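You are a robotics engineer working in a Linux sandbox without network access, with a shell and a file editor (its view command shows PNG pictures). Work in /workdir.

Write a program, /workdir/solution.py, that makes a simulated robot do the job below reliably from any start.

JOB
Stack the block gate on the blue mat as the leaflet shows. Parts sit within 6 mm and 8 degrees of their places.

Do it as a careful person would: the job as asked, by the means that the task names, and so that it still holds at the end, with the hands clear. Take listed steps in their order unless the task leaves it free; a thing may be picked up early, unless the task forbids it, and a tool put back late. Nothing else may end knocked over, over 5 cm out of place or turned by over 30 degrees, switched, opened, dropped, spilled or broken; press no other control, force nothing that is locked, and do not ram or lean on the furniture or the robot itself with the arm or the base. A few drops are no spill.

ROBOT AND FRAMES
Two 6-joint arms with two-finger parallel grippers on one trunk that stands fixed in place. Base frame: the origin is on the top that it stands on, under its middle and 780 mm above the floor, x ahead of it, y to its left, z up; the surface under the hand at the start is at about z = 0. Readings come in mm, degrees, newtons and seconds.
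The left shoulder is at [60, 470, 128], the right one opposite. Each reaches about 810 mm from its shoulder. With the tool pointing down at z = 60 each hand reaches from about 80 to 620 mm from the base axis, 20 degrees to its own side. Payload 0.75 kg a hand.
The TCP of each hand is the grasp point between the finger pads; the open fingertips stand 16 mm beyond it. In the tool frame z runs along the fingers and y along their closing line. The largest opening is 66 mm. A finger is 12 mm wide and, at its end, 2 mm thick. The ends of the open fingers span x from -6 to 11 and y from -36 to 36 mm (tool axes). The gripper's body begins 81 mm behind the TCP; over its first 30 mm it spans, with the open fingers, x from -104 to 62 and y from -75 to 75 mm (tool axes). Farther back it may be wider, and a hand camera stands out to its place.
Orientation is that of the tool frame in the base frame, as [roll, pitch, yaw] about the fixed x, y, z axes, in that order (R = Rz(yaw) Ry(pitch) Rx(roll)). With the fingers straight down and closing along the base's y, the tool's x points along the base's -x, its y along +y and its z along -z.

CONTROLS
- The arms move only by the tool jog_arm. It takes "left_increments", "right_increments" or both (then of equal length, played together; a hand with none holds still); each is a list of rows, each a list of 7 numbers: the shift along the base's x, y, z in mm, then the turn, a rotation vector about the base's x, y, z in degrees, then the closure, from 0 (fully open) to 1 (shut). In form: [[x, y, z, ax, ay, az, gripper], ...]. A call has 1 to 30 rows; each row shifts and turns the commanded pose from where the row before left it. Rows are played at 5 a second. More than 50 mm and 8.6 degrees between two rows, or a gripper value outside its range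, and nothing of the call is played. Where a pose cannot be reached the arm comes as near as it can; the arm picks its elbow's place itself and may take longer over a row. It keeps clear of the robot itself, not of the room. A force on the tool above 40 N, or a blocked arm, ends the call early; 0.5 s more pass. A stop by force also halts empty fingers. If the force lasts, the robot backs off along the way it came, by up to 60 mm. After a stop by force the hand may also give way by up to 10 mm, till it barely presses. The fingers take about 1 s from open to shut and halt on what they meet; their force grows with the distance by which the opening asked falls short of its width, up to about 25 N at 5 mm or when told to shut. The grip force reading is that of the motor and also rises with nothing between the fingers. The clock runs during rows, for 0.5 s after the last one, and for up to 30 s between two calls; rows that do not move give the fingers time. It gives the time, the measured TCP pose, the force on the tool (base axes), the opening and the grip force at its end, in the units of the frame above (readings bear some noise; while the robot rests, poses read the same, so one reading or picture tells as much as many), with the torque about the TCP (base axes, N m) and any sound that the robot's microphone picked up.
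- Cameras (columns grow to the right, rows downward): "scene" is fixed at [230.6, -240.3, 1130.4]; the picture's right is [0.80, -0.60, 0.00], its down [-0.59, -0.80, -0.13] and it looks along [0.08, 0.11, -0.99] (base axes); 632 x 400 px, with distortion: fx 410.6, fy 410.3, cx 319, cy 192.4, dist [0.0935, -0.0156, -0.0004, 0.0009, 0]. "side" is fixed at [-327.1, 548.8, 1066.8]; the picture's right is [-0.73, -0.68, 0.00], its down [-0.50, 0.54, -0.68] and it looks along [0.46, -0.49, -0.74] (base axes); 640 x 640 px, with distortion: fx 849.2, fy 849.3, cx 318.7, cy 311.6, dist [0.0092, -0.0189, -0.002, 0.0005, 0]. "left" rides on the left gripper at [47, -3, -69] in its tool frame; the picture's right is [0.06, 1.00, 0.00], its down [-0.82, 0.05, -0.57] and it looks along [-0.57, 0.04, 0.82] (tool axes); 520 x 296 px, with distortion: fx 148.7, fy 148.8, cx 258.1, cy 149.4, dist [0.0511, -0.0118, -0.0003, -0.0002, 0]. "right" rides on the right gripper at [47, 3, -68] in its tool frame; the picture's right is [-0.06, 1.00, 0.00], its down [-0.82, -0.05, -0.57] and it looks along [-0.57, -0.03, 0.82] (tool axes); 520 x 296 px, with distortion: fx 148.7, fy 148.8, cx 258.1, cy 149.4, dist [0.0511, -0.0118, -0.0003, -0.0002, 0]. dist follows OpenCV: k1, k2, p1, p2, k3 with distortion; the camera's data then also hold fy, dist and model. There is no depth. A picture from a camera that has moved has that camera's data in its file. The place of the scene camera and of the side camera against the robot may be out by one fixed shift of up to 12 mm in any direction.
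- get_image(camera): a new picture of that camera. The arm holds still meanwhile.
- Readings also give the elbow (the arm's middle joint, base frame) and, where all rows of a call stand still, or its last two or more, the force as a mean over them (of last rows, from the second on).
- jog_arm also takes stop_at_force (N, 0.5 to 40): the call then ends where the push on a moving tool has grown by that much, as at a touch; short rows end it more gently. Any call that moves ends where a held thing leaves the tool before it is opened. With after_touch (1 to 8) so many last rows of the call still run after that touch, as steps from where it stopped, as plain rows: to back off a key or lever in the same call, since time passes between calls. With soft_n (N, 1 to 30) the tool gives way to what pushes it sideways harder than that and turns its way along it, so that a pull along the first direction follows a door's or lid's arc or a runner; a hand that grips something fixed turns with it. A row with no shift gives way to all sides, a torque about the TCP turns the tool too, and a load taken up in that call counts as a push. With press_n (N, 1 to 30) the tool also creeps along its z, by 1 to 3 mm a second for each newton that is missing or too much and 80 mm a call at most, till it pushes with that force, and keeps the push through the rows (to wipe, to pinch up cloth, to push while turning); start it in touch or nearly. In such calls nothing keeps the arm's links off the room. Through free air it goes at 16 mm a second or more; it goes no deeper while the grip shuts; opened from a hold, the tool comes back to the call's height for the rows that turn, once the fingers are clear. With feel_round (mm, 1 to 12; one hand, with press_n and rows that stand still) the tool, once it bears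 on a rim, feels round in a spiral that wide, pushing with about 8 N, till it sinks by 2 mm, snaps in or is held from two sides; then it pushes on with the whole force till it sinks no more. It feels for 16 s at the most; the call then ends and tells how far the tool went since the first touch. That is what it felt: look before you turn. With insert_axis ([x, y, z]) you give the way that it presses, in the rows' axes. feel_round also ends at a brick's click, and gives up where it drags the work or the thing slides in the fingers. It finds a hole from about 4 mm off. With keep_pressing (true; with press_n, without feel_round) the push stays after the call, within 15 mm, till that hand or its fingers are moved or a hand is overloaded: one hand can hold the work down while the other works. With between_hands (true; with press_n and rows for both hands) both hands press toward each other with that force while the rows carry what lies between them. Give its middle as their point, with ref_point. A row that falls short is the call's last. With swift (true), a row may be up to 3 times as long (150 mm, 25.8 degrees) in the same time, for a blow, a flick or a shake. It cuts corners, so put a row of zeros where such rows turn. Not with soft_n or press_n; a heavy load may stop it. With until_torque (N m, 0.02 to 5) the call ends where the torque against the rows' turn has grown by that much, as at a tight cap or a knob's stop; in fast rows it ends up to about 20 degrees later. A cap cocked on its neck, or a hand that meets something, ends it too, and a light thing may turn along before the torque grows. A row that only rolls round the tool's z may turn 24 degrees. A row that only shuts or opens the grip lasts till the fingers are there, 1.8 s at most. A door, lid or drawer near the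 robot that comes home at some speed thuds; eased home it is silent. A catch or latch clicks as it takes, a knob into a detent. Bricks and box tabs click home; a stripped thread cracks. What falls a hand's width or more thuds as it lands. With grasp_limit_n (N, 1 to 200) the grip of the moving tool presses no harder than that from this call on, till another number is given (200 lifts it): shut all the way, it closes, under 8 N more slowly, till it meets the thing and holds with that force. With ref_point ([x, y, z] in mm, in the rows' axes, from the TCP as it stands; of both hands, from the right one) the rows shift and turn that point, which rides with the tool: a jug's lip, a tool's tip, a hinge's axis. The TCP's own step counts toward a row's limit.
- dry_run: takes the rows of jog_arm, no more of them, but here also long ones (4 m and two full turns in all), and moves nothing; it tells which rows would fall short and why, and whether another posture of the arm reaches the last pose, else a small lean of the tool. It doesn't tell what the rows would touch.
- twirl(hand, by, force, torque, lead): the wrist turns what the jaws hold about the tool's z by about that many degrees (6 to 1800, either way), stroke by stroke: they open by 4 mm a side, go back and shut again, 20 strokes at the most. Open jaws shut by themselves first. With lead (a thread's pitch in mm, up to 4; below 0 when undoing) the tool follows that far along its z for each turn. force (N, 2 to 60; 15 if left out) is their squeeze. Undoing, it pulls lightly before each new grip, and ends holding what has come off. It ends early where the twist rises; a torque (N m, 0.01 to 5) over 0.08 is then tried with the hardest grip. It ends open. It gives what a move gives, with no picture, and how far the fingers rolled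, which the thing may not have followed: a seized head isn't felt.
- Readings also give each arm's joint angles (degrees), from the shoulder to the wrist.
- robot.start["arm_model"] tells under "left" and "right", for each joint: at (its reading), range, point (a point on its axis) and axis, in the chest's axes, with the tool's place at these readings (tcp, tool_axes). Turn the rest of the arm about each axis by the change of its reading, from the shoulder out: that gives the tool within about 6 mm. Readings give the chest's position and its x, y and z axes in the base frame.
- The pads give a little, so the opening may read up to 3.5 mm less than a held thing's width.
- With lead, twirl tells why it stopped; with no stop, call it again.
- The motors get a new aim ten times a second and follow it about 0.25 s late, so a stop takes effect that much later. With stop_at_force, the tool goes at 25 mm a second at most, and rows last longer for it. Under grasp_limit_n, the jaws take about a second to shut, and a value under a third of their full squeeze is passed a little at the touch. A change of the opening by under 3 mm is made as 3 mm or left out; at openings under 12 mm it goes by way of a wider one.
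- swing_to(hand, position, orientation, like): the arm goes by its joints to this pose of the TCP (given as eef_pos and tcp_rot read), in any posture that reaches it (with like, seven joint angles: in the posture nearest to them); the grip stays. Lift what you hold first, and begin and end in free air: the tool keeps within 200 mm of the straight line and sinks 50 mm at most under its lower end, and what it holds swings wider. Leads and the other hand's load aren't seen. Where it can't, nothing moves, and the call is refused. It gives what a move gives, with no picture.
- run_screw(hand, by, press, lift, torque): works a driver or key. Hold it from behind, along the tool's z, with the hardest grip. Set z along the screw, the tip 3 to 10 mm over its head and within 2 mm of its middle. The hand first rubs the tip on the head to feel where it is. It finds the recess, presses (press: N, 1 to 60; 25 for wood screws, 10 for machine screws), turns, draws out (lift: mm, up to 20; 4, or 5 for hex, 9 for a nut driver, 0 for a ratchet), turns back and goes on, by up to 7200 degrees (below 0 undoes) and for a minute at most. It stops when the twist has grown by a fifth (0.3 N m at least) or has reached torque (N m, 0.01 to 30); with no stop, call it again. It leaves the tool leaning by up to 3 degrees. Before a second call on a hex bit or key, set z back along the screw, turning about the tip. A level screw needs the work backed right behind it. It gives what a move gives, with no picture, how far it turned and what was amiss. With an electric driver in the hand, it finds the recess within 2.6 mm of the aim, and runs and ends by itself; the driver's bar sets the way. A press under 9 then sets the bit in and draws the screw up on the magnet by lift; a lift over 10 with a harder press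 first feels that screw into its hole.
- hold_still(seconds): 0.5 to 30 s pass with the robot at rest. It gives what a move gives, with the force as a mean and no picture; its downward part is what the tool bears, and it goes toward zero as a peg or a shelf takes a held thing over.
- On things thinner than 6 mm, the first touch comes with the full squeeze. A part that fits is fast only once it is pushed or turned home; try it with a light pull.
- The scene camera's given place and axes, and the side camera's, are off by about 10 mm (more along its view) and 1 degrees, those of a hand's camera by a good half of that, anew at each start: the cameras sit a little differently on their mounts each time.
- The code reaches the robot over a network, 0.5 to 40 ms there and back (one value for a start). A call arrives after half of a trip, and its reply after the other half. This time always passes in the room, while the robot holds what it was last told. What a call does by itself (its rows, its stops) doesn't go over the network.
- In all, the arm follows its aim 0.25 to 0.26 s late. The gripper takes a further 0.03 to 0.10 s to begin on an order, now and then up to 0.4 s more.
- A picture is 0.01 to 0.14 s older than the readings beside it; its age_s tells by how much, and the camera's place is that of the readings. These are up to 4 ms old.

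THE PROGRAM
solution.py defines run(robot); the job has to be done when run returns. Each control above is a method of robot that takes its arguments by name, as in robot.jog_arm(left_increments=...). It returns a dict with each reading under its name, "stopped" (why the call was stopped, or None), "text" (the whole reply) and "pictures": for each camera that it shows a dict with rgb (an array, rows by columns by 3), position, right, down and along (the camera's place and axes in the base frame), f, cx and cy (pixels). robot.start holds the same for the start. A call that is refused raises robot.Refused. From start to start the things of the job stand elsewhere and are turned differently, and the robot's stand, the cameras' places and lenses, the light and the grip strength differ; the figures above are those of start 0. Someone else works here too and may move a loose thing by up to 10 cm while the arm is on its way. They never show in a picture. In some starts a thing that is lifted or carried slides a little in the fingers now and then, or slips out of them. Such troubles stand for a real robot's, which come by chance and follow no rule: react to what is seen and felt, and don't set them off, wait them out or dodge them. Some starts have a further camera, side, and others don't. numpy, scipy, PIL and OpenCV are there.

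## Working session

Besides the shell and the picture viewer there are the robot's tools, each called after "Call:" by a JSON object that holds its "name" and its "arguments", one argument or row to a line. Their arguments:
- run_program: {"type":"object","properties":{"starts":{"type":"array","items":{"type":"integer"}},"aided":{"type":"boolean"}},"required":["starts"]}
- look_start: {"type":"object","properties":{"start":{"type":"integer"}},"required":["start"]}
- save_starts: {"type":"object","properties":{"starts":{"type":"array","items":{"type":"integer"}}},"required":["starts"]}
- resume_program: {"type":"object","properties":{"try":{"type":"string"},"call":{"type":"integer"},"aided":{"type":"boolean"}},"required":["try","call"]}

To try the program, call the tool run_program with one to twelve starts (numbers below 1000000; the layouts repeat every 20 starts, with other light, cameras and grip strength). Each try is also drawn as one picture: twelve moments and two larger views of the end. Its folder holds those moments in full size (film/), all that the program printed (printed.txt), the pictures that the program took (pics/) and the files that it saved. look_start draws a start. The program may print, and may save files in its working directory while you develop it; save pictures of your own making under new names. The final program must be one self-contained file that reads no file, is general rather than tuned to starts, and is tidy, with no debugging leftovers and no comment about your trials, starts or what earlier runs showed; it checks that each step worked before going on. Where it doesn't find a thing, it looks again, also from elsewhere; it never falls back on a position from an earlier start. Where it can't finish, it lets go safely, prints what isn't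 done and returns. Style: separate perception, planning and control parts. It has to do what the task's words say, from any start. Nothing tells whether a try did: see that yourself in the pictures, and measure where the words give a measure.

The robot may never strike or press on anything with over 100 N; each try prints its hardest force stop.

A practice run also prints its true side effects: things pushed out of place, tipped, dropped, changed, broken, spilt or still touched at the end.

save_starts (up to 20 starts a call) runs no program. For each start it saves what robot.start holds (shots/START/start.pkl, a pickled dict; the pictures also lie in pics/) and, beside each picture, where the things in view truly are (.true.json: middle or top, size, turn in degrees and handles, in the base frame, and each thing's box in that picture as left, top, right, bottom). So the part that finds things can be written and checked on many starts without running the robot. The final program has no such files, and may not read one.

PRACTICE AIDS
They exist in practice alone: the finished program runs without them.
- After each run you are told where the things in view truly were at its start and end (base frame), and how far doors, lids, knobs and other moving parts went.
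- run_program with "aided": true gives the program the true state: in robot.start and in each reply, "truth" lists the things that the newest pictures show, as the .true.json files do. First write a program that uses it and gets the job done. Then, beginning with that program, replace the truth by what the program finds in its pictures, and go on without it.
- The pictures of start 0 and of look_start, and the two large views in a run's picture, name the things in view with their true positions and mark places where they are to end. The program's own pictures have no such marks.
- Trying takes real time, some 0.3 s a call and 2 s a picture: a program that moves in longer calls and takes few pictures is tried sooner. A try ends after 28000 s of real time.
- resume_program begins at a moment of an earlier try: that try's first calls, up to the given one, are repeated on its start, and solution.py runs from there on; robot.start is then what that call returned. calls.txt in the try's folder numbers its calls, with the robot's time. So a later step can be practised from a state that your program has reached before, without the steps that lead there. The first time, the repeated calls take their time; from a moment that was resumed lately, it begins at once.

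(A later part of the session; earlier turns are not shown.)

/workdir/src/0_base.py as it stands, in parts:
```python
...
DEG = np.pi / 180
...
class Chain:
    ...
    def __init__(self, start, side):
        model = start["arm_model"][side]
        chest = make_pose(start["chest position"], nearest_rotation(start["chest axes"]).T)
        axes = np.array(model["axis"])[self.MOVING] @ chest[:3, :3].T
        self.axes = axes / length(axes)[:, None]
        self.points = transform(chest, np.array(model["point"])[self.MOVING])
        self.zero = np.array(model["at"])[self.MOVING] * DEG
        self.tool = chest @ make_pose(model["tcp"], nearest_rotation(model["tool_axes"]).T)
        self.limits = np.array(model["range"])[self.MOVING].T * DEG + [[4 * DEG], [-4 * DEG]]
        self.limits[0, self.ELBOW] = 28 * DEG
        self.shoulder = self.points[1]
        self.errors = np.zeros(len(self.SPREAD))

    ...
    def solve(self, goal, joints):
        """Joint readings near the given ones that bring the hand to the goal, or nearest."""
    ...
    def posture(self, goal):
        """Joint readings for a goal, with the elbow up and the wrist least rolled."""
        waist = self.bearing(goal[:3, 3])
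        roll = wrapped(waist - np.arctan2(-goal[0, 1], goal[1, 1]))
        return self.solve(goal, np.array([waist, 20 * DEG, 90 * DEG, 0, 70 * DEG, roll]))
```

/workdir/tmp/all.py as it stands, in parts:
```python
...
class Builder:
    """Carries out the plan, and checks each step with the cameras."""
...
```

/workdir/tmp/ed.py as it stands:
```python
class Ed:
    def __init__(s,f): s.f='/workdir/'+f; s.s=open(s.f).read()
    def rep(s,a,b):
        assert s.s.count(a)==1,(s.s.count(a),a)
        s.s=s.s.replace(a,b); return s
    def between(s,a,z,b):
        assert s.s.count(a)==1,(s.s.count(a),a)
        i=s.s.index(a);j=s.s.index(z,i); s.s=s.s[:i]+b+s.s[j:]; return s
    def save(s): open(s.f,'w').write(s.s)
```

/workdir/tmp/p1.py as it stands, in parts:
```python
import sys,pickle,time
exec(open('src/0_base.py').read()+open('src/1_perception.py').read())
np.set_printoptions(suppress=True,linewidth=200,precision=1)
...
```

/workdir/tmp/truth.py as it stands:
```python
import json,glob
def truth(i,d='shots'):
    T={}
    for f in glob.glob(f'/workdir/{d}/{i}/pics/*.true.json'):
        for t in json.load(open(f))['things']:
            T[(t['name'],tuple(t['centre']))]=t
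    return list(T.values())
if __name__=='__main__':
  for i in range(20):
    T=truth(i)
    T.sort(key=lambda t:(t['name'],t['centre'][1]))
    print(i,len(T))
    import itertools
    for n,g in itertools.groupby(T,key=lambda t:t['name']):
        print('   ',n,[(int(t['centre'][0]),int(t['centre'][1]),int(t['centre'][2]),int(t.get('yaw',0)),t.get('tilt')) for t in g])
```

```bash
cd /workdir; sed -n 1,300p src/1_perception.py
```

```text
# ================================================================ perception

GAMMA = 2.2                         # edges are located in linear light
CHAMFER = 0.7                       # of the blocks' edges

# Red and orange share a tint; their hue tells them apart afterwards.
SHAPES = {"green": (CUBE,), "purple": (CUBE,), "blue": (UPRIGHT, LYING),
          "warm": (LYING, CUBE, UPRIGHT)}


def ramp(value, width):
    return np.clip(value / width + 0.5, 0, 1)


def tint_maps(rgb):
    """For every pixel, how much it looks like each kind of block, and like the mat."""
    smooth = cv2.GaussianBlur(rgb, (0, 0), 0.5)
    bright = smooth.max(-1)
    red, green, blue = np.moveaxis(smooth / (bright[..., None] + 10), -1, 0)
    navy = (ramp(blue - green - np.clip(1.5 * (green - red), 0, 0.34) - 0.14, 0.12)
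            * ramp(0.24 - red + green, 0.1) * ramp(bright - 18, 10))
    glare = ramp(0.1 - np.abs(red - green), 0.05) * ramp(blue - green, 0.06) * ramp(bright - 55, 16)
    return {
        "green": ramp(green - blue - 0.04, 0.2) * ramp(green - red - 0.25, 0.2),
        "purple": (ramp(red - green - 0.22, 0.2) * ramp(blue - green - 0.14, 0.12)
                   * ramp(0.44 - red + blue, 0.12)),
        "warm": ramp(red - blue - 0.38, 0.12) * ramp(red - green - 0.33, 0.12),
        "blue": np.maximum(navy, 0.8 * glare) * ramp(180 - bright, 40),
        "mat": (ramp(green - red - 0.1, 0.05) * ramp(blue - green - 0.08, 0.05)
                * ramp(bright - 55, 10) * ramp(0.5 - blue + green, 0.05)),
    }


def sample(image, pixels):
    """The image's values at pixel positions of any shape; zero outside of it."""
    rows = pixels.reshape(len(pixels), -1, 2).astype(np.float32)
    if not rows.size:
        return np.zeros(pixels.shape[:-1] + image.shape[2:], np.float32)
    values = cv2.remap(image, rows, None, cv2.INTER_LINEAR)
    return values.reshape(pixels.shape[:-1] + image.shape[2:])


def outward_normals(pixels, ahead, middles):
    tangents = (ahead - pixels) / np.maximum(length(ahead - pixels), 1e-9)[..., None]
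    normals = tangents[..., ::-1] * (1, -1)
    return normals * np.where(((pixels - middles) * normals).sum(-1) < 0, -1, 1)[..., None]


class Lens:
    def __init__(self, picture):
        self.focal = np.array([picture["f"], picture.get("fy", picture["f"])], float)
        self.centre = np.array([picture["cx"], picture["cy"]], float)
        self.distortion = np.array(picture.get("dist", np.zeros(5)), float)

    def project(self, camera, points):
        """Pixels of the points; those behind the camera land far outside the picture."""
        local = (points - camera[:3, 3]) @ camera[:3, :3]
        depth = np.maximum(local[..., 2], 0.1)
        x, y = local[..., 0] / depth, local[..., 1] / depth
        r2 = np.minimum(x * x + y * y, 4.5)
        k1, k2, p1, p2, k3 = self.distortion
        radial = 1 + r2 * (k1 + r2 * (k2 + r2 * k3))
        return self.centre + self.focal * np.stack(
            [x * radial + 2 * p1 * x * y + p2 * (r2 + 2 * x * x),
             y * radial + 2 * p2 * x * y + p1 * (r2 + 2 * y * y)], -1)

    def point_at_height(self, camera, pixel, height):
        """Where the pixel's ray comes down to that height; None for a shallow ray."""
        flat = ((np.array(pixel, float) - self.centre) / self.focal).reshape(1, 1, 2)
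        ray = camera[:3, :3] @ np.append(cv2.undistortPoints(flat, np.eye(3), self.distortion), 1)
        if ray[2] > -0.55 * length(ray) or camera[2, 3] < height + 40:
            return None
        return camera[:3, 3] + ray * (height - camera[2, 3]) / ray[2]

    def cube_size(self, camera, points):
        """How many pixels a cube's edge spans at these points."""
        return 30 * self.focal[0] / np.maximum((points - camera[:3, 3]) @ camera[:3, 2], 1)


def finger_edges(opening, near_backs, far_backs):
    """Points in the tool frame along each finger's rim, at these distances from its tip."""
    near = [(8.5 + 0.18 * back, opening / 2 + 0.5 * back, 16 - back) for back in near_backs]
    far = [(-1.8 - 0.36 * back, opening / 2 + 0.1 * back, 16 - back) for back in far_backs]
    rim = np.array(near[::-1] + far)
    return np.array([rim, rim * (1, -1, 1)])


def find_mount(pictures, given, opening):
    """The camera's pose in the tool frame, from where the dark fingers appear."""
    lens = Lens(pictures[0])
    bright = np.max([picture["rgb"] for picture in pictures], axis=(0, 3)).astype(np.float32)
    corners = finger_edges(opening, (0, 26), (0, 45))
    shares = np.linspace(0.1, 0.9, 9)[:, None, None, None]
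    steps = np.diff(corners, axis=1)
    points = corners[:, :3] + shares * steps
    pixels = lens.project(given, points)
    normals = outward_normals(pixels, lens.project(given, points + 0.01 * steps),
                              pixels.mean(axis=(0, 2), keepdims=True)).reshape(-1, 2)
    points = points.reshape(-1, 3)

    shifts = lattice(*[np.arange(-24, 25, 2.0)] * 3)
    pixels = lens.project(given, points - shifts[:, None])
    clipped = np.clip(bright, 30, 100)
    contrast = sample(clipped, pixels + 3 * normals) - sample(clipped, pixels - 3 * normals)
    twist = np.append(shifts[contrast.sum(1).argmax()], np.zeros(3))
    spread = np.repeat([8, 0.5 * DEG], 3)
    for reach in (6, 4, 2):
        pixels = lens.project(nudged(given, twist), points)
        offsets = np.arange(-reach - 1, reach + 1.1, 0.25)
        profile = sample(bright, pixels[:, None] + offsets[:, None] * normals[:, None])
        rise = (profile[:, 8:] - profile[:, :-8]) * (profile[:, :-8] < 100)
        edges = pixels + offsets[4:-4][rise.argmax(1), None] * normals

        def misfit(trial):
            across = ((lens.project(nudged(given, trial), points) - edges) * normals).sum(1)
            return np.append(across * (rise.max(1) > 15), trial / spread)

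        twist = least_squares(misfit, twist, x_scale=spread, loss="soft_l1").x
    return nudged(given, twist)


class View:
    """One hand picture, with the state of the arm when it was taken."""

    def __init__(self, picture, arm, joints, opening):
        self.arm, self.joints, self.lens = arm, joints, Lens(picture)
        self.rgb = picture["rgb"].astype(np.float32)
        self.light = self.rgb ** GAMMA
        self.tints = tint_maps(self.rgb)
        fingers = np.zeros(self.rgb.shape[:2], np.uint8)
        for rim in finger_edges(opening, range(0, 50, 7), range(0, 80, 7)):
            rim = self.lens.project(arm.mount, rim)
            aside = np.sign(rim[0, 0] - self.lens.centre[0]) * np.array([1000, 0])
            shape = np.vstack([rim, rim[-1] + (0, 300), rim[-1] + aside + (0, 300), rim[0] + aside])
            cv2.fillPoly(fingers, [shape.round().astype(np.int32)], 1)
        self.whole = np.zeros(fingers.shape, np.float32)
        self.whole[3:-12, 3:-3] = 1
        self.unmasked = self.whole * (1 - cv2.dilate(fingers, np.ones((7, 7), np.uint8)))


@dataclass(eq=False)
class Block:
    tint: str
    half: tuple
    pose: np.ndarray            # in the base frame, or in the tool frame while it is held
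    holder: object = None
    hue: float = 0.0
    hue_weight: float = 0.0
    in_sight: bool = False      # confirmed by the newest picture

    @property
    def colour(self):
        if self.tint != "warm":
            return self.tint
        return "red" if self.half == LYING and self.hue < 0.115 else "other"

    @property
    def middle(self):
        return self.pose[:3, 3]

    @property
    def top(self):
        return self.pose[2, 3] + self.half[2]

    @property
    def foot(self):
        return self.pose[2, 3] - self.half[2]

    def covers(self, point, margin):
        local = (point - self.middle) @ self.pose[:3, :3]
        return (np.abs(local[:2]) < np.add(self.half[:2], margin)).all()

    def carries(self, other):
        return abs(other.foot - self.top) < 1 and self.covers(other.middle, max(other.half[:2]) - 4)


def floor_under(point, blocks):
    return max([0] + [block.top for block in blocks if block.covers(point, 8)])


def unit_box_edges():
    """Sample points on a box's edges, the edges' directions, and their two faces."""
    points, directions, faces = [], [], []
    for axis, first, second in itertools.product(range(3), (-1, 1), (-1, 1)):
        along, one, two = np.roll(np.eye(3), -axis, 0)
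        for share in np.linspace(-0.8, 0.8, 10):
            points.append(share * along + first * one + second * two)
            directions.append(along)
            faces.append([first * one, second * two])
    return np.array(points), np.array(directions), np.array(faces)


class Outline:
    """Sample points on those edges of some boxes that face a camera."""

    POINTS, DIRECTIONS, FACES = unit_box_edges()

    def __init__(self, lens, camera, poses, halves):
        poses, halves = np.array(poses), np.array(halves, float)
        axes, middles = poses[:, :3, :3].transpose(0, 2, 1), poses[:, None, :3, 3]
        local = self.POINTS * halves[:, None]
        to_eye = (camera[:3, 3] - middles) @ poses[:, :3, :3] - local
        facing = np.einsum("bsk,sfk->bsf", to_eye, self.FACES) / length(to_eye)[..., None]
        rim = (facing > 0).sum(-1) == 1
        cut = np.where(rim[..., None], np.abs(facing) > np.abs(facing[..., ::-1]), 0.5)
        points = (local - CHAMFER * np.einsum("bsf,sfk->bsk", cut, self.FACES)) @ axes + middles
        pixels = lens.project(camera, points)
        ahead = lens.project(camera, points + 0.01 * (self.DIRECTIONS * halves[:, None]) @ axes)
        size = lens.cube_size(camera, middles)
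        crease = (facing * size[..., None] > 3).all(-1)
        keep = (rim | crease) & (200 * length(ahead - pixels) > 4) & (size < 200)
        centres = lens.project(camera, middles)
        self.eye, self.poses, self.halves = camera[:3, 3], poses, halves
        self.owner = np.nonzero(keep)[0]
        self.points, self.pixels, self.rim = points[keep], pixels[keep], rim[keep]
        self.normals = outward_normals(pixels, ahead, centres)[keep]
        self.centres = centres[self.owner, 0]
        self.inset = np.clip(0.07 * size[self.owner], 1.6, 3.5) * self.normals

    def crossings(self):
        """For each point and box: does its sight line cross the box, and before the point?"""
        axes = self.poses[:, :3, :3]
        origin = (self.eye - self.poses[:, None, :3, 3]) @ axes
        rays = (self.points - self.eye) @ axes + 1e-9
        grown = self.halves[:, None] + 1.0
        one, two = (-grown - origin) / rays, (grown - origin) / rays
        entry, leave = np.minimum(one, two).max(-1).T, np.maximum(one, two).min(-1).T
        crosses = (entry < leave) & (leave > 0)
        crosses[np.arange(len(self.owner)), self.owner] = False
        return crosses, crosses & (entry < 1)

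    def agreement(self, tint, chosen, shifts=np.zeros((1, 2))):
        """For each shift, how well the chosen points have the tint inside and not outside."""
        pixels = self.pixels[chosen] + shifts[:, None]
        core = sample(tint, pixels + 0.4 * (self.centres - self.pixels)[chosen])
        # The bright mat bleeds into dark faces, so the tint ends a little inside the rim.
        inside = sample(tint, pixels - self.inset[chosen] - 0.8 * self.normals[chosen])
        outside = sample(tint, pixels + self.inset[chosen] - 0.3 * self.normals[chosen])
        return inside * (1 - outside) * (0.5 + 0.5 * core)


class Sighting(Outline):
    """How the blocks of the map ought to look in a view, given a correction of the map."""

    def __init__(self, scene, view, correction):
        arm, self.view, self.blocks = view.arm, view, list(scene.blocks)
        self.columns = scene.columns(arm)
        tool, self.sensitivity = arm.chain.sensitivity(view.joints)
        self.hand = nudged(tool, self.sensitivity @ (arm.chain.errors + correction[self.columns]))
        self.camera = self.hand @ arm.mount
        self.size, self.first = len(correction), len(correction) - 6 * len(self.blocks)
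        poses = [nudged(block.pose, twist) for block, twist
                 in zip(self.blocks, correction[self.first:].reshape(-1, 6))]
        poses = [self.hand @ pose if block.holder else pose
                 for block, pose in zip(self.blocks, poses)]
        super().__init__(view.lens, self.camera, poses, [block.half for block in self.blocks])
        tints = np.array([block.tint for block in self.blocks])
        self.tint = tints[self.owner]
        self.held = np.array([bool(block.holder) for block in self.blocks])[self.owner]
        crosses, hides = self.crossings()
        in_picture = np.where(self.held, sample(view.whole, self.pixels),
                              sample(view.unmasked, self.pixels)) > 0.99
        self.visible = in_picture & ~hides.any(1) & (length(self.points - self.eye) < 420)
        self.stark = self.rim & ~(crosses & (self.tint[:, None] == tints)).any(1)

    def jacobian(self, chosen, directions):
        """How far the chosen points move along these picture directions, by state."""
        points, owner, held = self.points[chosen], self.owner[chosen], self.held[chosen]
        moved = self.view.lens.project(self.camera, points[:, None] + 0.01 * np.eye(3))
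        slope = ((moved - self.pixels[chosen, None]) * directions[..., None, :]).sum(-1) / 0.01
        by_hand = np.hstack([slope, np.cross(points - self.hand[:3, 3], slope)])
        by_block = np.hstack([slope, np.cross(points - self.poses[owner, :3, 3], slope)])
        by_block[held] = by_block[held] @ np.kron(np.eye(2), self.hand[:3, :3])
        rows = np.zeros((len(points), self.size))
        rows[:, self.columns] = -(by_hand * ~held[:, None]) @ self.sensitivity
        np.put_along_axis(rows, self.first + 6 * owner[:, None] + np.arange(6), by_block, 1)
        return rows

    def tint_at(self, chosen, pixels):
        values = np.zeros(pixels.shape[:-1], np.float32)
        for name in SHAPES:
            own = self.tint[chosen] == name
            if own.any():
                values[own] = sample(self.view.tints[name], pixels[own])
        return values

    def find_edges(self, chosen, reach):
        """Offsets from the chosen points to the picture's edges, and which were found."""
        offsets = np.arange(-np.ceil(reach.max()) - 2.5, np.ceil(reach.max()) + 2.6, 0.5)
        normals = self.normals[chosen, None]
        line = self.pixels[chosen, None] + offsets[:, None] * normals
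        tangents = normals[..., ::-1] * (1, -1)
        colours = sum(sample(self.view.light, line + side * tangents) for side in (-0.7, 0, 0.7)) / 3
        colours /= GAMMA * (colours.mean(1, keepdims=True) + 20 ** GAMMA) ** (1 - 1 / GAMMA)
        tint = self.tint_at(chosen, line)
        change = length(colours[:, 5:-3] - colours[:, 3:-5])
        inside, outside = tint[:, 1:-9], tint[:, 9:-1]
        before, at, after = change[:, :-2], change[:, 1:-1], change[:, 2:]
        score = at * inside * np.where(self.stark[chosen, None], 1.1 - outside, outside)
        score *= (at >= before) & (at > after) & (np.abs(offsets[5:-5]) <= reach[:, None])
```

```bash
cd /workdir; sed -n 300,600p src/1_perception.py; cat src/9_dev.py mk.sh; cat tmp/fake.py
```

```text
        score *= (at >= before) & (at > after) & (np.abs(offsets[5:-5]) <= reach[:, None])
        best = np.arange(len(score)), score.argmax(1)
        bend = np.minimum(before[best] - 2 * at[best] + after[best], -1e-6)
        fine = np.clip(0.25 * (before[best] - after[best]) / bend, -0.25, 0.25)
        return offsets[5:-5][best[1]] + fine, score[best] > 4

    def verdict(self, block):
        """The share of the block's rim that is in view, and how well the picture shows it."""
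        rim = (self.owner == self.blocks.index(block)) & self.rim
        chosen = rim & self.visible & self.stark
        if chosen.sum() < 6:
            return 0.0, 0.0
        return chosen.sum() / rim.sum(), self.agreement(self.view.tints[block.tint], chosen).mean()

    def snugness(self, block):
        """The share of the block's visible rim that lies right on an edge of the picture."""
        chosen = (self.owner == self.blocks.index(block)) & self.visible & self.stark
        return self.find_edges(chosen, np.full(chosen.sum(), 1.0))[1].mean()


class Scene:
    """The map of the blocks and the arms' errors, kept as one Kalman filter."""

    FOUND = np.array([12, 12, 0, 0, 0, 12 * DEG])
    UNSETTLED = np.array([3, 3, 0, 0, 0, 4 * DEG])
    GRIPPED = np.array([2, 1, 2, 1 * DEG, 3 * DEG, 1 * DEG])
    SLIDING = np.array([2.5, 0.1, 2.5, 0.3 * DEG, 3 * DEG, 0.3 * DEG])

    def __init__(self, arms):
        self.arms, self.blocks = arms, []
        self.covariance = np.diag(np.tile(Chain.SPREAD, len(arms)) ** 2)
        self.last_hand = {}
        self.open_mat = []          # per wide view: where it saw bare mat
        self.last_loss = None       # where a block was last missed

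    def columns(self, thing):
        size = len(Chain.SPREAD)
        if thing in self.arms:
            return size * self.arms.index(thing) + np.arange(size)
        return size * len(self.arms) + 6 * self.blocks.index(thing) + np.arange(6)

    def add(self, block, spread):
        self.blocks.append(block)
        self.covariance = block_diag(self.covariance, np.diag(spread ** 2))

    def remove(self, block):
        columns = self.columns(block)
        self.covariance = np.delete(np.delete(self.covariance, columns, 0), columns, 1)
        self.blocks.remove(block)

    def loosen(self, columns, spread):
        self.covariance[columns, columns] += spread ** 2

    def resting(self, *but):
        return [block for block in self.blocks if not block.holder and block not in but]

    def held_by(self, arm):
        return next((block for block in self.blocks if block.holder is arm), None)

    def is_loaded(self, block):
        return any(block.carries(other) for other in self.resting(block))

    def note_grasp(self, arm, block, pose_in_hand, half):
        self.remove(block)
        block.pose, block.half, block.holder = pose_in_hand, half, arm
        self.add(block, self.GRIPPED)

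    def note_release(self, block, pose):
        self.remove(block)
        block.pose, block.holder = pose, None
        self.add(block, self.UNSETTLED)

    def note_loss(self, block):
        self.last_loss = (block.holder.pose() if block.holder else block.pose)[:3, 3]
        self.remove(block)

    def take_in(self, view):
        """Correct the map by a picture: refine what it shows, drop what is gone, add what is new."""
        self._let_drift(view)
        if self.blocks:
            doubted = self._review(Sighting(self, view, self._fit(view, self.blocks)[0]))
            trusted = [block for block in self.blocks if block not in doubted]
            if trusted:
                self._commit(*self._fit(view, trusted))
        self._discover(view)
        if self.blocks:
            self._confirm(Sighting(self, view, np.zeros(len(self.covariance))))
        if not self.held_by(view.arm):
            mat = (view.tints["mat"] * view.unmasked > 0.5).astype(np.uint8)
            self.open_mat.append((view.arm, view.joints, view.lens, cv2.erode(mat, None)))

    def unproven(self, points):
        """Which of these points no picture has shown to be empty air over the mat."""
        unproven = np.ones(len(points), bool)
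        for arm, joints, lens, mat in self.open_mat[::-1]:
            if not unproven.any():
                break
            camera = arm.chain.actual(joints) @ arm.mount
            if length(camera[:2, 3] - points[0, :2]) < 300:
                unproven[unproven] = sample(mat, lens.project(camera, points[unproven])) == 0
        return unproven

    def _let_drift(self, view):
        arm = view.arm
        hand = arm.chain.nominal(view.joints)[0]
        way = twist_between(self.last_hand.get(arm, hand), hand)
        self.last_hand[arm] = hand
        kept = np.exp(-(length(way[:3]) + 100 * length(way[3:]) + 2) / 200)
        columns = self.columns(arm)[-6:]
        arm.chain.errors[-6:] *= kept
        self.covariance[columns] *= kept
        self.covariance[:, columns] *= kept
        self.loosen(columns, Chain.DRIFT * np.sqrt(1 - kept ** 2))
        if self.held_by(arm):
            self.loosen(self.columns(self.held_by(arm)), self.SLIDING)

    def _posterior(self, information, evidence):
        gain = np.eye(len(information)) + self.covariance @ information
        return np.linalg.solve(gain, self.covariance @ evidence)

    def _first_guess(self, view, blocks):
        """A rough correction, from the picture shift that fits the outlines best."""
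        size = len(self.covariance)
        sighting = Sighting(self, view, np.zeros(size))
        usable = sighting.visible & sighting.stark & np.isin(
            sighting.owner, [self.blocks.index(block) for block in blocks])
        information, evidence = np.zeros((size, size)), np.zeros(size)
        for group in (usable & sighting.held, usable & ~sighting.held):
            if group.sum() < 12:
                continue
            rows = np.array([sighting.jacobian(group, axis) for axis in np.eye(2)]).mean(1)
            spread = np.sqrt(((rows @ self.covariance) * rows).sum(1)) + 0.5
            shifts = lattice(*[np.arange(-reach, reach + 1.0) for reach
                               in np.minimum(np.ceil(3.5 * spread), 35)])
            score = -0.5 * length(shifts / spread) ** 2
            for name in SHAPES:
                own = group & (sighting.tint == name)
                if own.any():
                    score += 3 * sighting.agreement(view.tints[name], own, shifts).sum(1)
            information += rows.T @ rows / 1.5 ** 2
            evidence += rows.T @ shifts[score.argmax()] / 1.5 ** 2
        return self._posterior(information, evidence)

    def _fit(self, view, blocks):
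        """The correction that lays these blocks' outlines on the picture's edges."""
        correction = self._first_guess(view, blocks)
        information = np.zeros_like(self.covariance)
        owners = [self.blocks.index(block) for block in blocks]
        for widest in (8, 6, 4, 3, 2, 1.5):
            sighting = Sighting(self, view, correction)
            chosen = sighting.visible & np.isin(sighting.owner, owners)
            if widest > 2:
                chosen &= sighting.stark
            if not chosen.any():
                continue
            rows = sighting.jacobian(chosen, sighting.normals[chosen])
            spread = np.sqrt(np.abs(((rows @ self.covariance) * rows).sum(1)))
            reach = np.minimum(3 * spread + 1.5, widest)
            offsets, found = sighting.find_edges(chosen, reach)
            wanted = offsets + rows @ correction
            for _ in range(3):
                weights = found / (1 + ((wanted - rows @ correction) / (0.35 * reach)) ** 2)
                information = rows.T @ (rows * weights[:, None])
                correction = self._posterior(information, rows.T @ (weights * wanted))
        return correction, information

    def _commit(self, correction, information):
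        for arm in self.arms:
            arm.chain.errors += correction[self.columns(arm)]
        for block in self.blocks:
            block.pose = nudged(block.pose, correction[self.columns(block)])
        covariance = self._posterior(information, np.eye(len(information)))
        self.covariance = (covariance + covariance.T) / 2

    def _review(self, sighting):
        """Drop the blocks that are gone, loosen the nudged ones, return those in doubt."""
        doubted = []
        for block in sorted(self.resting(), key=lambda block: -block.top):
            share, score = sighting.verdict(block)
            sight_line = block.middle - sighting.eye
            plain = length(sight_line) < 330 and sight_line[2] < -0.55 * length(sight_line)
            if not plain or share < 0.35 or self.is_loaded(block):
                if share > 0.15 and score < 0.55:
                    doubted.append(block)
            elif score < 0.45 or score < 0.85 and self._has_rival(sighting, block, score):
                self.note_loss(block)
            elif sighting.snugness(block) < 0.55:
                self.loosen(self.columns(block), self.UNSETTLED)
        return doubted

    def _has_rival(self, sighting, block, score):
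        """Does another shape or place explain the block's pixels clearly better?"""
        seed = sighting.view.lens.project(sighting.camera, block.middle)
        better, rival = self._best_guess(sighting.view, sighting.camera, block.tint, seed, block)
        return better > score + 0.1 and (
            rival.half != block.half or length(rival.middle - block.middle) > 6)

    def _confirm(self, sighting):
        for block in self.blocks:
            share, score = sighting.verdict(block)
            block.in_sight = share > 0.25 and score > 0.55
            if block.tint == "warm" and share > 0.6 and score > 0.7 and not block.holder:
                top = transform(block.pose, lattice((-0.5, 0, 0.5), (-0.5, 0, 0.5), (1,)) * block.half)
                pixels = sighting.view.lens.project(sighting.camera, top)
                red, green, blue = np.median(sample(sighting.view.rgb, pixels), 0)
                block.hue_weight += 1
                block.hue += ((green - blue) / max(red - blue, 1) - block.hue) / block.hue_weight

    def _discover(self, view):
        """Add a block for each patch of colour that one explains and the map does not."""
        for name in SHAPES:
            tried = np.zeros(view.whole.shape, np.uint8)
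            for _ in range(14):
                camera = view.arm.chain.actual(view.joints) @ view.arm.mount
                seed = find_seed(view.lens, camera, self._unexplained(view, camera, name), tried)
                if seed is None:
                    break
                score, block = self._best_guess(view, camera, name, seed)
                if score > 0.55:
                    self._admit(view, block)

    def _unexplained(self, view, camera, name, but=None):
        """The tint map without the fingers and the known blocks."""
        known = np.zeros(view.whole.shape, np.uint8)
        for block in self.blocks:
            pose = view.arm.chain.actual(view.joints) @ block.pose if block.holder else block.pose
            corners = transform(pose, lattice((-1, 1), (-1, 1), (-1, 1)) * block.half)
            in_front = view.lens.cube_size(camera, corners).max() < 400
            if block.tint == name and block is not but and in_front:
                hull = cv2.convexHull(view.lens.project(camera, corners).round().astype(np.int32))
                cv2.fillConvexPoly(known, hull, 1)
        return view.tints[name] * view.unmasked * (1 - cv2.dilate(known, None))

    def _best_guess(self, view, camera, name, seed, but=None):
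        """The score and block that fit the seed best, on the mat or on other blocks."""
        tint, others = self._unexplained(view, camera, name, but), self.resting(but)
        best = 0, None
        for half, floor in itertools.product(SHAPES[name], {0, *(block.top for block in others)}):
            start = view.lens.point_at_height(camera, seed, floor + half[2])
            if start is None or floor and not any(
                    block.top == floor and block.covers(start, 25) for block in others):
                continue
            score, pose = match_box(view.lens, camera, tint, half, start)
            score += 0.03 * (half == UPRIGHT)
            if score > best[0] and floor_under(pose[:3, 3], others) == floor:
                best = score, Block(name, half, pose)
        return best

    def _admit(self, view, block):
        self.add(block, self.FOUND)
        correction, information = self._fit(view, [block])
        share, score = Sighting(self, view, correction).verdict(block)
        if share > 0.6 and score > 0.72:
            self._commit(correction, information)
        else:
            self.remove(block)


def find_seed(lens, camera, fresh, tried):
    """The middle of the thickest untried patch that is thick enough for a block."""
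    thickness = cv2.distanceTransform((fresh > 0.5).astype(np.uint8), cv2.DIST_L2, 5)
    while True:
        _, radius, _, pixel = cv2.minMaxLoc(thickness * (1 - tried))
        if radius < 4:
            return None
        cv2.circle(tried, pixel, int(1.6 * radius), 1, -1)
        point = lens.point_at_height(camera, pixel, 15)
        if point is not None and length(point - camera[:3, 3]) < 380:
            if radius > 0.36 * lens.cube_size(camera, point):
                return pixel


def match_box(lens, camera, tint, half, middle):
    """Search the place and yaw near the middle at which a resting box fits the tint best."""
    period = np.pi if half == LYING else np.pi / 2
    yaws = np.arange(0, period, 11.25 * DEG)
    for reach in (0.7, 0.2):
        poses = [level_pose(middle, yaw) for yaw in yaws]
        outline = Outline(lens, camera, poses, [half] * len(poses))
        if not outline.rim.any():
            return 0, poses[0]
        shifts = lattice(*[np.linspace(-reach, reach, 15) * lens.cube_size(camera, middle)] * 2)
        members = outline.owner[outline.rim, None] == np.arange(len(poses))
        scores = outline.agreement(tint, outline.rim, shifts) @ members / np.maximum(members.sum(0), 1)
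        shift, turn = np.unravel_index(scores.argmax(), scores.shape)
        middle = lens.point_at_height(camera, lens.project(camera, middle) + shifts[shift], middle[2])
        if middle is None:
            return 0, poses[0]
        pose = level_pose(middle, yaws[turn])
        yaws = yaws[turn] + np.linspace(-10, 10, 5) * DEG
    return scores.max(), pose




# ---------------------------------------------------------------- development log
import pickle as _pickle, time as _time, traceback as _tb
_LOG = []; _EV = []; _run = run; _B = []
class _Rec:
    def __init__(s, robot):
        s.r = robot; s.start = robot.start; s.Refused = robot.Refused
        _LOG.append(('start', {}, {k: v for k, v in robot.start.items() if k != 'pictures'}))
    def __getattr__(s, n):
        f = getattr(s.r, n)
        def g(**k):
            try: r = f(**k)
            except s.Refused as e:
                _LOG.append((n, k, {'refused': str(e)})); raise
            d = {a: b for a, b in r.items() if a != 'text' or r.get('stopped')}
            if r.get('pictures'): d['pictures'] = {c: {a: b for a, b in p.items() if a != 'rgb'} for c, p in r['pictures'].items()}
            _LOG.append((n, k, d)); return r
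        return g
def _wrap(cls, name, after):
    f = getattr(cls, name)
    def g(self, *a, **k):
        r = f(self, *a, **k); _EV.append((len(_LOG), name, after(self, *a, **k))); return r
    setattr(cls, name, g)
_wrap(Scene, 'take_in', lambda s, v: dict(side=v.arm.side, hand=v.arm.chain.actual(v.joints), blocks=[(b.colour, b.half, b.pose.copy(), bool(b.holder), b.in_sight, id(b)) for b in s.blocks]))
_wrap(Arm, 'move', lambda s, *g, **k: dict(side=s.side, goal=g[-1], hand=s.pose(), q=s.joints, aim=s.aim, dir=s.direction.copy(), trim=s.trim.copy(), k=k))
_wrap(Scene, 'note_release', lambda s, b, p: dict(pose=p, colour=b.colour))
_wrap(Scene, 'note_loss', lambda s, b: dict(at=s.last_loss, colour=b.colour, held=bool(b.holder)))
_wrap(Builder, 'pick', lambda s, m: dict(side=m.arm.side, cost=m.cost, risk=m.risk, opening=m.opening, slot=m.slot and m.slot.place, grip=m.grip, frame=s.gate.frame))
def run(robot):
    try: _run(_Rec(robot))
    except Exception: print(_tb.format_exc()[-900:])
    finally: _pickle.dump((_LOG, _EV), open('log.pkl', 'wb'))
#!/bin/sh
cd /workdir
if [ "$1" = final ]; then cat src/[0-3]_*.py > solution.py; else cat src/[0-3]_*.py src/9_dev.py $1 > solution.py; fi
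python3 -m py_compile solution.py && wc -l solution.py
import sys,pickle,time,os
sys.path.insert(0,'/workdir/tmp')
exec(compile(''.join(open('/workdir/src/'+f).read() for f in('0_base.py','1_perception.py','2_planning.py','3_control.py')),'/workdir/tmp/all.py','exec'))
open('/workdir/tmp/all.py','w').write(''.join(open('/workdir/src/'+f).read() for f in('0_base.py','1_perception.py','2_planning.py','3_control.py')))
from truth import truth
np.set_printoptions(suppress=True,linewidth=200,precision=1)
COL=dict(green=(20,130,30),purple=(150,30,105),blue=(16,16,75),red=(200,22,15),orange=(235,80,25),peg=(220,190,30))
class B:pass
class Fake:
    class Refused(Exception):pass
    def __init__(s,seed,slip=0,move=0,slide=0):
        s.rng=np.random.default_rng(seed);st=pickle.load(open(f'/workdir/shots/{seed%20}/start.pkl','rb'));s.st=st;s.t=0;s.n=0;s.pics=0;s.slip=slip;s.mv=move;s.slide=slide;s.notes=[]
        s.b=[]
        for t in truth(seed%20):
            b=B();n=t['name'];b.colour=[c for c in COL if c in n][0];b.half=UPRIGHT if b.colour in('blue','peg') else LYING if 'long' in n else CUBE
            b.pose=level_pose(t['centre'],t['yaw']*DEG+(np.pi/2 if b.half==LYING else 0));b.by=None;s.b.append(b)
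        s.anchor=min((b for b in s.b if b.colour=='green'),key=lambda b:abs(b.pose[1,3])).pose.copy()
        s.a={}
        for side in('left','right'):
            a=B();a.c=Chain(st,side);a.c.errors=s.rng.normal(size=24)*Chain.SPREAD*.6;a.c.errors[-6:]=0;a.q=np.array(st[side+'_joint angles'])[Chain.MOVING]*DEG;a.qc=a.q.copy();a.aim=a.c.nominal(a.q)[0];a.w=66.;a.g=0
            p=st['pictures'][side];a.p=p;a.m0=np.linalg.inv(a.aim)@make_pose(p['position'],nearest_rotation([p['right'],p['down'],p['along']]).T);a.m=nudged(a.m0,s.rng.normal(size=6)*[4,4,5,.006,.006,.006])
            a.n=Chain(st,side);a.n.limits[0,2]=.1;a.k=s.rng.uniform(.8,1.2,6);s.a[side]=a
        s.start=dict(st,**s.reply())
    def reply(s,stopped=None):
        r=dict(stopped=stopped,t=s.t)
        for k,a in s.a.items():
            T=a.c.nominal(a.q)[0];r[k+'_eef_pos']=T[:3,3].round(1).tolist();r[k+'_tcp_rot']=Rotation.from_matrix(T[:3,:3]).as_euler('xyz',degrees=True).round(1).tolist()
            r[k+'_joint angles']=np.insert(a.q/DEG,2,0).round(1).tolist();r[k+'_grip_width']=a.w
        return r
    def world(s,b):return b.by.c.actual(b.by.q)@b.pose if b.by else b.pose
    def rest(s,*but):return [Block('green',b.half,b.pose) for b in s.b if not b.by and b not in but]
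    def step(s,a):
        a.qc=a.n.solve(a.aim,a.qc);lev=length(a.aim[:2,3]-a.c.shoulder[:2])
        lo=np.array([-.15,-(.9+.007*(lev-340)).clip(.4),-1,-.17,-.2,-.15])*a.k*DEG;hi=np.array([.15,-.2,-.15,.17,.2,.15])*a.k[::-1]*DEG
        qc=np.round(a.qc/(.088*DEG))*.088*DEG;a.q=np.clip(a.q,qc-hi,qc-lo)
    def drop(s,b,far):
        T=s.world(b);b.by=None
        for _ in range(99):
            h=LYING if b.colour=='blue' else b.half;p=T[:3,3]+s.rng.normal(size=3)*far;p[2]=h[2];far+=1
            P=level_pose(p,s.rng.uniform(0,3.14))
            if clearance(transform(P,box_points(h)),s.rest(b))>1:break
        b.pose,b.half=P,h
    def jog_arm(s,**k):
        s.n+=1;(key,rows),=k.items();a=s.a[key.split('_')[0]];assert 1<=len(rows)<=30;s.t+=.5
        for r in rows:
            assert all(type(x) in(int,float) for x in r),r
            r=np.array(r,float);assert length(r[:3])<=50 and length(r[3:6])<=8.6 and 0<=r[6]<=1,r
            a.aim=nudged(a.aim,np.r_[r[:3],r[3:6]*DEG]);s.step(a);s.t+=.2;H=a.c.actual(a.q);held=next((b for b in s.b if b.by is a),None)
            w=66*(1-r[6])
            if held and w>31:
                T=s.world(held);held.by=None;ax=np.abs(T[2,:3]).argmax();half=UPRIGHT if held.half[ax]==30 else LYING if 30 in held.half else CUBE
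                y=T[:3,np.argmax(held.half)] if half==LYING else T[:3,(ax+1)%3]
                fl=floor_under(T[:3,3],[x for x in s.rest(held) if x.top<T[2,3]]);gap=T[2,3]-half[2]-fl
                if abs(gap+1)>3 or abs(T[2,ax])<.995:s.notes.append('release gap %.1f tilt %.0f'%(gap,np.arccos(abs(T[2,ax]))/DEG))
                held.half=half;held.pose=level_pose((*T[:2,3],fl+half[2]),np.arctan2(y[1],y[0])-np.pi/2);held=None
            elif not held and w<30<a.w:
                for b in s.b:
                    L=np.linalg.inv(H)@b.pose
                    if not b.by and (np.abs((PINCH-L[:3,3])@L[:3,:3])<np.array(b.half)).all():
                        if abs(L[1,3])>3:s.notes.append('grip off %.1f'%L[1,3])
                        b.pose=squeezed(L);b.by=a;held=b;break
            a.w=29. if held else w
            if held and s.world(held)[2,3]>50:
                if s.rng.random()<s.slide:held.pose=shifted(held.pose,(s.rng.normal()*2,0,3));s.notes.append('slide')
                if s.rng.random()<s.slip:s.notes.append('slip '+held.colour);s.drop(held,20);a.w=0;return s.reply('the thing left the tool')
            o=B();o.mount=a.m;c=clearance(transform(H,hand_points(o,max(a.w,30))),[x for x in s.rest() if length(x.middle-H[:3,3])<200])
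            if c<-1.5:s.notes.append('HAND HIT %.1f at %s'%(c,H[:3,3]))
            if held:
                c=clearance(transform(s.world(held),box_points(held.half)),[x for x in s.rest() if length(x.middle-H[:3,3])<120])
                if c<-3:s.notes.append('BLOCK HIT %.1f at %s'%(c,H[:3,3]))
            if s.mv and s.pics>14 and not held and H[2,3]<125:
                for b in s.b:
                    if b.colour not in('peg','orange') and length(b.pose[:2,3]-H[:2,3])<15 and abs(b.pose[1,3])>125 and s.mv and s.rng.random()<.3:
                        h=b.half;s.drop(b,45);b.half=h;b.pose[2,3]=h[2];s.mv-=1;s.notes.append('moved '+b.colour)
        return s.reply()
    def swing_to(s,hand,position,orientation,like):
        a=s.a[hand];a.aim=make_pose(position,Rotation.from_euler('xyz',orientation,degrees=True).as_matrix());s.step(a);s.t+=1;s.n+=1;return s.reply()
    def get_image(s,camera):
        s.pics+=1;s.n+=1;a=s.a[camera];H=a.c.actual(a.q);C=H@a.m;L=Lens(a.p);im=np.empty((888,1560,3),np.uint8);im[:]=(65,135,200)
        def poly(X,c,cam=C):
            X=np.vstack([np.linspace(X[i],X[(i+1)%len(X)],4) for i in range(len(X))])
            if ((X-cam[:3,3])@cam[:3,2]).min()>8:cv2.fillPoly(im,[((L.project(cam,X)*3+1)*16).round().clip(-1e5,1e5).astype(np.int32)],c,shift=4)
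        def box(b):
            T=s.world(b);e=(C[:3,3]-T[:3,3])@T[:3,:3];h=np.array(b.half)-.45
            for ax in range(3):
                if abs(e[ax])>h[ax]:
                    X=np.roll(np.array([[1,-1,-1],[1,1,-1],[1,1,1],[1,-1,1.]])*[np.sign(e[ax]),1,1],ax,1)*h;n=T[:3,ax]*np.sign(e[ax])
                    poly(transform(T,X),tuple((np.array(COL[b.colour])*(.58+.42*n[2]+.12*n[0])).tolist()))
        key=lambda b:(s.world(b)[2,3]-b.half[2])*100-length(s.world(b)[:3,3]-C[:3,3])
        for b in sorted([b for b in s.b if not b.by],key=key):box(b)
        for rim in finger_edges(a.w,range(0,52,7),range(0,80,7)):
            u=L.project(a.m,rim);sd=np.sign(u[0,0]-260)*np.array([1000,0]);u=np.vstack([u,u[-1]+(0,300),u[-1]+sd+(0,300),u[0]+sd]);cv2.fillPoly(im,[((u*3+1)*16).astype(np.int32)],(14,14,16),shift=4)
        for b in s.b:
            if b.by is a:box(b)
        im=cv2.resize(im,(520,296),interpolation=cv2.INTER_AREA);im=cv2.GaussianBlur((im/255.).astype(np.float32)**2.2,(0,0),.6)**(1/2.2)*255
        G=a.c.nominal(a.q)[0]@a.m0;s.last=(im+s.rng.normal(size=im.shape)*1.5).clip(0,255).astype(np.uint8)
        return dict(pictures={camera:dict(a.p,rgb=s.last,position=G[:3,3].tolist(),right=G[:3,0].tolist(),down=G[:3,1].tolist(),along=G[:3,2].tolist())})
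    def score(s):
        g=min((b for b in s.b if b.colour=='green'),key=lambda b:length(b.pose[:3,3]-s.anchor[:3,3]));F=level_pose(g.pose[:3,3]*(1,1,0),wrapped(yaw_of(g.pose),np.pi/2))
        return np.array([min(length(b.pose[:3,3]-transform(F,np.array([0,o,z]))) for b in s.b if b.colour==c) for c,h,z,os_ in LEAFLET for o in os_])
if __name__=='__main__':
    exec(os.environ.get('X',''))
    kw=eval('dict(%s)'%sys.argv[1])
    for seed in map(int,sys.argv[2:]):
        f=Fake(seed,**kw);t=time.time();run(f);print(seed,'sim %.0f'%f.t,'calls',f.n,'pics',f.pics,'wall %.0f'%(time.time()-t),f.score(),f.notes[:12],flush=True)
```

```bash
cd /workdir; export OMP_NUM_THREADS=1 OPENBLAS_NUM_THREADS=1; X='
Builder.MOST_MOVES=6
_p=Builder.pick
def pick(s,m):
    print("pick",m.arm.side,m.block.colour,m.block.middle,"->",m.goal[:3,3],m.slot and m.slot.place,"cost %.0f"%m.cost,m.opening,flush=True)
    if not m.slot:
        slot=s.gate.empty_slots()[0];print(" slot",slot,"blockers",[(b.colour,b.middle) for b in s.gate.in_the_way(slot)])
        for arm in s.arms:
          for lean in (0,10,20,30):
            for turn in(-1,1):
                h=grip_on(s.gate.pose(slot),slot.half,yaw_of(s.gate.frame)+turn*np.pi/2,lean*DEG,False)
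                print("  ",arm.side,lean,turn,strain(arm,h),strain(arm,raised(h,45)),risk(s.scene,arm,h,NARROW,None),arm.chain.posture(h)/DEG)
        raise SystemExit
    _p(s,m)
Builder.pick=pick
' python3 tmp/fake.py "" 0
```

```text
pick right purple [ 517.5 -261.9   15. ] -> [321.5  48.6  15. ] [ 0. 46. 15.] cost 41 52
pick right purple [ 412.8 -372.7   15. ] -> [321.5 -43.3  15. ] [  0. -46.  15.] cost 12 52
pick right green [ 469.1 -359.9   15. ] -> [321.8  81.9  15. ] [ 0. 78. 15.] cost 60 52
pick left green [202.  239.2  15. ] -> [200. 190.  15.] None cost -25 52
 slot Slot(colour='green', half=(15, 15, 15), place=array([  0., -78.,  15.]), tries=0) blockers []
   left 0 -1 inf inf 2.0 [ 67.1  62.8  28.  171.  -85.7 156.6]
   left 0 1 inf inf 1.5078775498971728 [ 63.9  62.5  28.   -0.1  88.7 153.3]
   left 10 -1 inf inf 0.6185235157377413 [ 66.9  53.4  46.7 171.  -70.1 159.3]
   left 10 1 inf inf 4.0 [ 72.4  66.   28.  -26.4  89.2 159.8]
   left 20 -1 inf inf 2.695121197132106 [ 66.4  44.7  65.  171.  -50.4 162.5]
   left 20 1 inf inf 8.0 [ 72.9  66.   28.  -27.9  89.9 157.8]
   left 30 -1 inf inf 4.256328592967643 [ 65.7  39.3  78.1 171.  -32.4 165.5]
   left 30 1 inf inf 10.0 [ 75.1  66.   28.  -33.8 122.  149.6]
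   right 0 -1 inf inf 2.0 [ 56.1  31.1  86.9  -1.5  64.2 143.5]
   right 0 1 3.5379756777065516 3.541621207972716 1.5078775498971728 [ 56.9  31.8  85.7  -2.3  64.2 -35.4]
   right 10 -1 inf inf 0.6185235157377413 [ 58.5  36.8  77.3  -7.   76.7 147.8]
   right 10 1 4.224915547502136 4.119355730221421 4.0 [ 54.3  27.1  94.5   5.2  52.2 -42.2]
   right 20 -1 inf inf 2.695121197132106 [ 60.5  43.4  66.8 -11.3  89.5 150. ]
   right 20 1 5.408454465708046 5.079228510002959 8.0 [ 51.5  23.6 102.5  17.1  41.3 -54.1]
   right 30 -1 inf inf 22.92201164394672 [ 62.2  51.3  54.7 -15.4 102.7 150.4]
   right 30 1 7.418139323097055 6.646463277275742 10.0 [ 48.4  21.6 109.6  36.8  33.3 -74.2]
```

```bash
cd /workdir; export OMP_NUM_THREADS=1 OPENBLAS_NUM_THREADS=1; python3 - <<'E'
import pickle,numpy as np
st=pickle.load(open('shots/0/start.pkl','rb'))
for s in('left','right'):print(np.round(st['arm_model'][s]['axis'],2).tolist(), st['arm_model'][s]['range'])
import sys;sys.path.insert(0,'tmp')
from ed import Ed
Ed('src/0_base.py').rep('''        return self.solve(goal, np.array([waist, 20 * DEG, 90 * DEG, 0, 70 * DEG, roll]))''','''        sense = np.sign(self.axes[0, 2])    # the two arms count their turns opposite ways
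        return self.solve(goal, np.array([sense * waist, 20 * DEG, 90 * DEG, 0, 70 * DEG, sense * roll]))''').save()
E
cat > tmp/x_pick.py <<'E'
_p=Builder.pick
def pick(s,m):
    print("pick",m.arm.side,m.block.colour,m.block.middle,"->",m.goal[:3,3],m.slot and m.slot.place,"cost %.0f"%m.cost,m.opening,'t %.0f'%s.robot.t,flush=True)
    _p(s,m)
Builder.pick=pick
E
X="$(cat tmp/x_pick.py)
Builder.MOST_MOVES=18" python3 tmp/fake.py "" 0
```

```text
[[0.0, 0.0, -1.0], [0.39, 0.92, 0.0], [0.0, 0.0, 0.0], [0.39, 0.92, 0.0], [-0.91, 0.38, -0.16], [0.39, 0.92, 0.0], [0.01, -0.01, 1.0]] [[-175.0, 175.0], [-104.0, 70.0], [0.0, 0.0], [2.0, 178.0], [-175.0, 175.0], [-105.0, 126.0], [-175.0, 175.0]]
[[0.0, 0.0, 1.0], [0.4, 0.92, 0.0], [0.0, 0.0, 0.0], [0.4, 0.92, 0.0], [0.92, -0.4, -0.05], [0.4, 0.92, -0.0], [-0.03, 0.01, -1.0]] [[-175.0, 175.0], [-104.0, 70.0], [0.0, 0.0], [2.0, 178.0], [-175.0, 175.0], [-105.0, 126.0], [-175.0, 175.0]]
pick left purple [267.9 177.5  15. ] -> [321.5  48.6  15. ] [ 0. 46. 15.] cost 4 52 t 34
pick right purple [ 517.6 -262.4   15. ] -> [321.5 -43.8  15. ] [  0. -46.  15.] cost 10 52 t 55
pick left green [282.5 283.1  15. ] -> [322.3  81.5  15. ] [ 0. 78. 15.] cost 7 52 t 79
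pick right green [ 469.  -360.8   15. ] -> [321.5 -76.6  15. ] [  0. -78.  15.] cost 7 52 t 101
pick left blue [348.7 242.8  30. ] -> [322.2  48.4  60. ] [ 0. 46. 60.] cost 6 52 t 125
pick right blue [420. -96.  30.] -> [322.    2.4  60. ] [ 0.  0. 60.] cost 19 52 t 147
pick right blue [ 487.2 -167.4   30. ] -> [321.8 -43.5  60. ] [  0. -46.  60.] cost 10 52 t 168
pick right red [ 293.1 -383.5   15. ] -> [322.2  34.5 105. ] [  0.  31. 105.] cost 63 52 t 190
pick right red [ 239.3 -255.    15. ] -> [321.8 -29.5 105. ] [  0. -31. 105.] cost 23 52 t 211
pick left green [202.2 239.   15. ] -> [322.    2.5 135. ] [  0.   0. 135.] cost 39 52 t 234
pick left purple [199.4 328.3  15. ] -> [322.2  48.5 135. ] [  0.  46. 135.] cost 29 52 t 257
pick right purple [ 413.1 -373.8   15. ] -> [321.8 -43.5 135. ] [  0. -46. 135.] cost 19 52 t 277
pick left green [263.3 222.8  15. ] -> [322.    2.4 165. ] [  0.   0. 165.] cost 42 52 t 299
The gate is stacked.
0 sim 336 calls 299 pics 107 wall 19 [0.  0.3 0.4 1.2 0.9 0.4 0.5 0.5 0.4 1.3 0.3 0.3 0.3 0.2] ['BLOCK HIT -3.2 at [321.7  36.5 110.2]', 'BLOCK HIT -3.2 at [321.7  36.5 110.2]']
```

```bash
cd /workdir; ./mk.sh
```

```text
1518 solution.py
```

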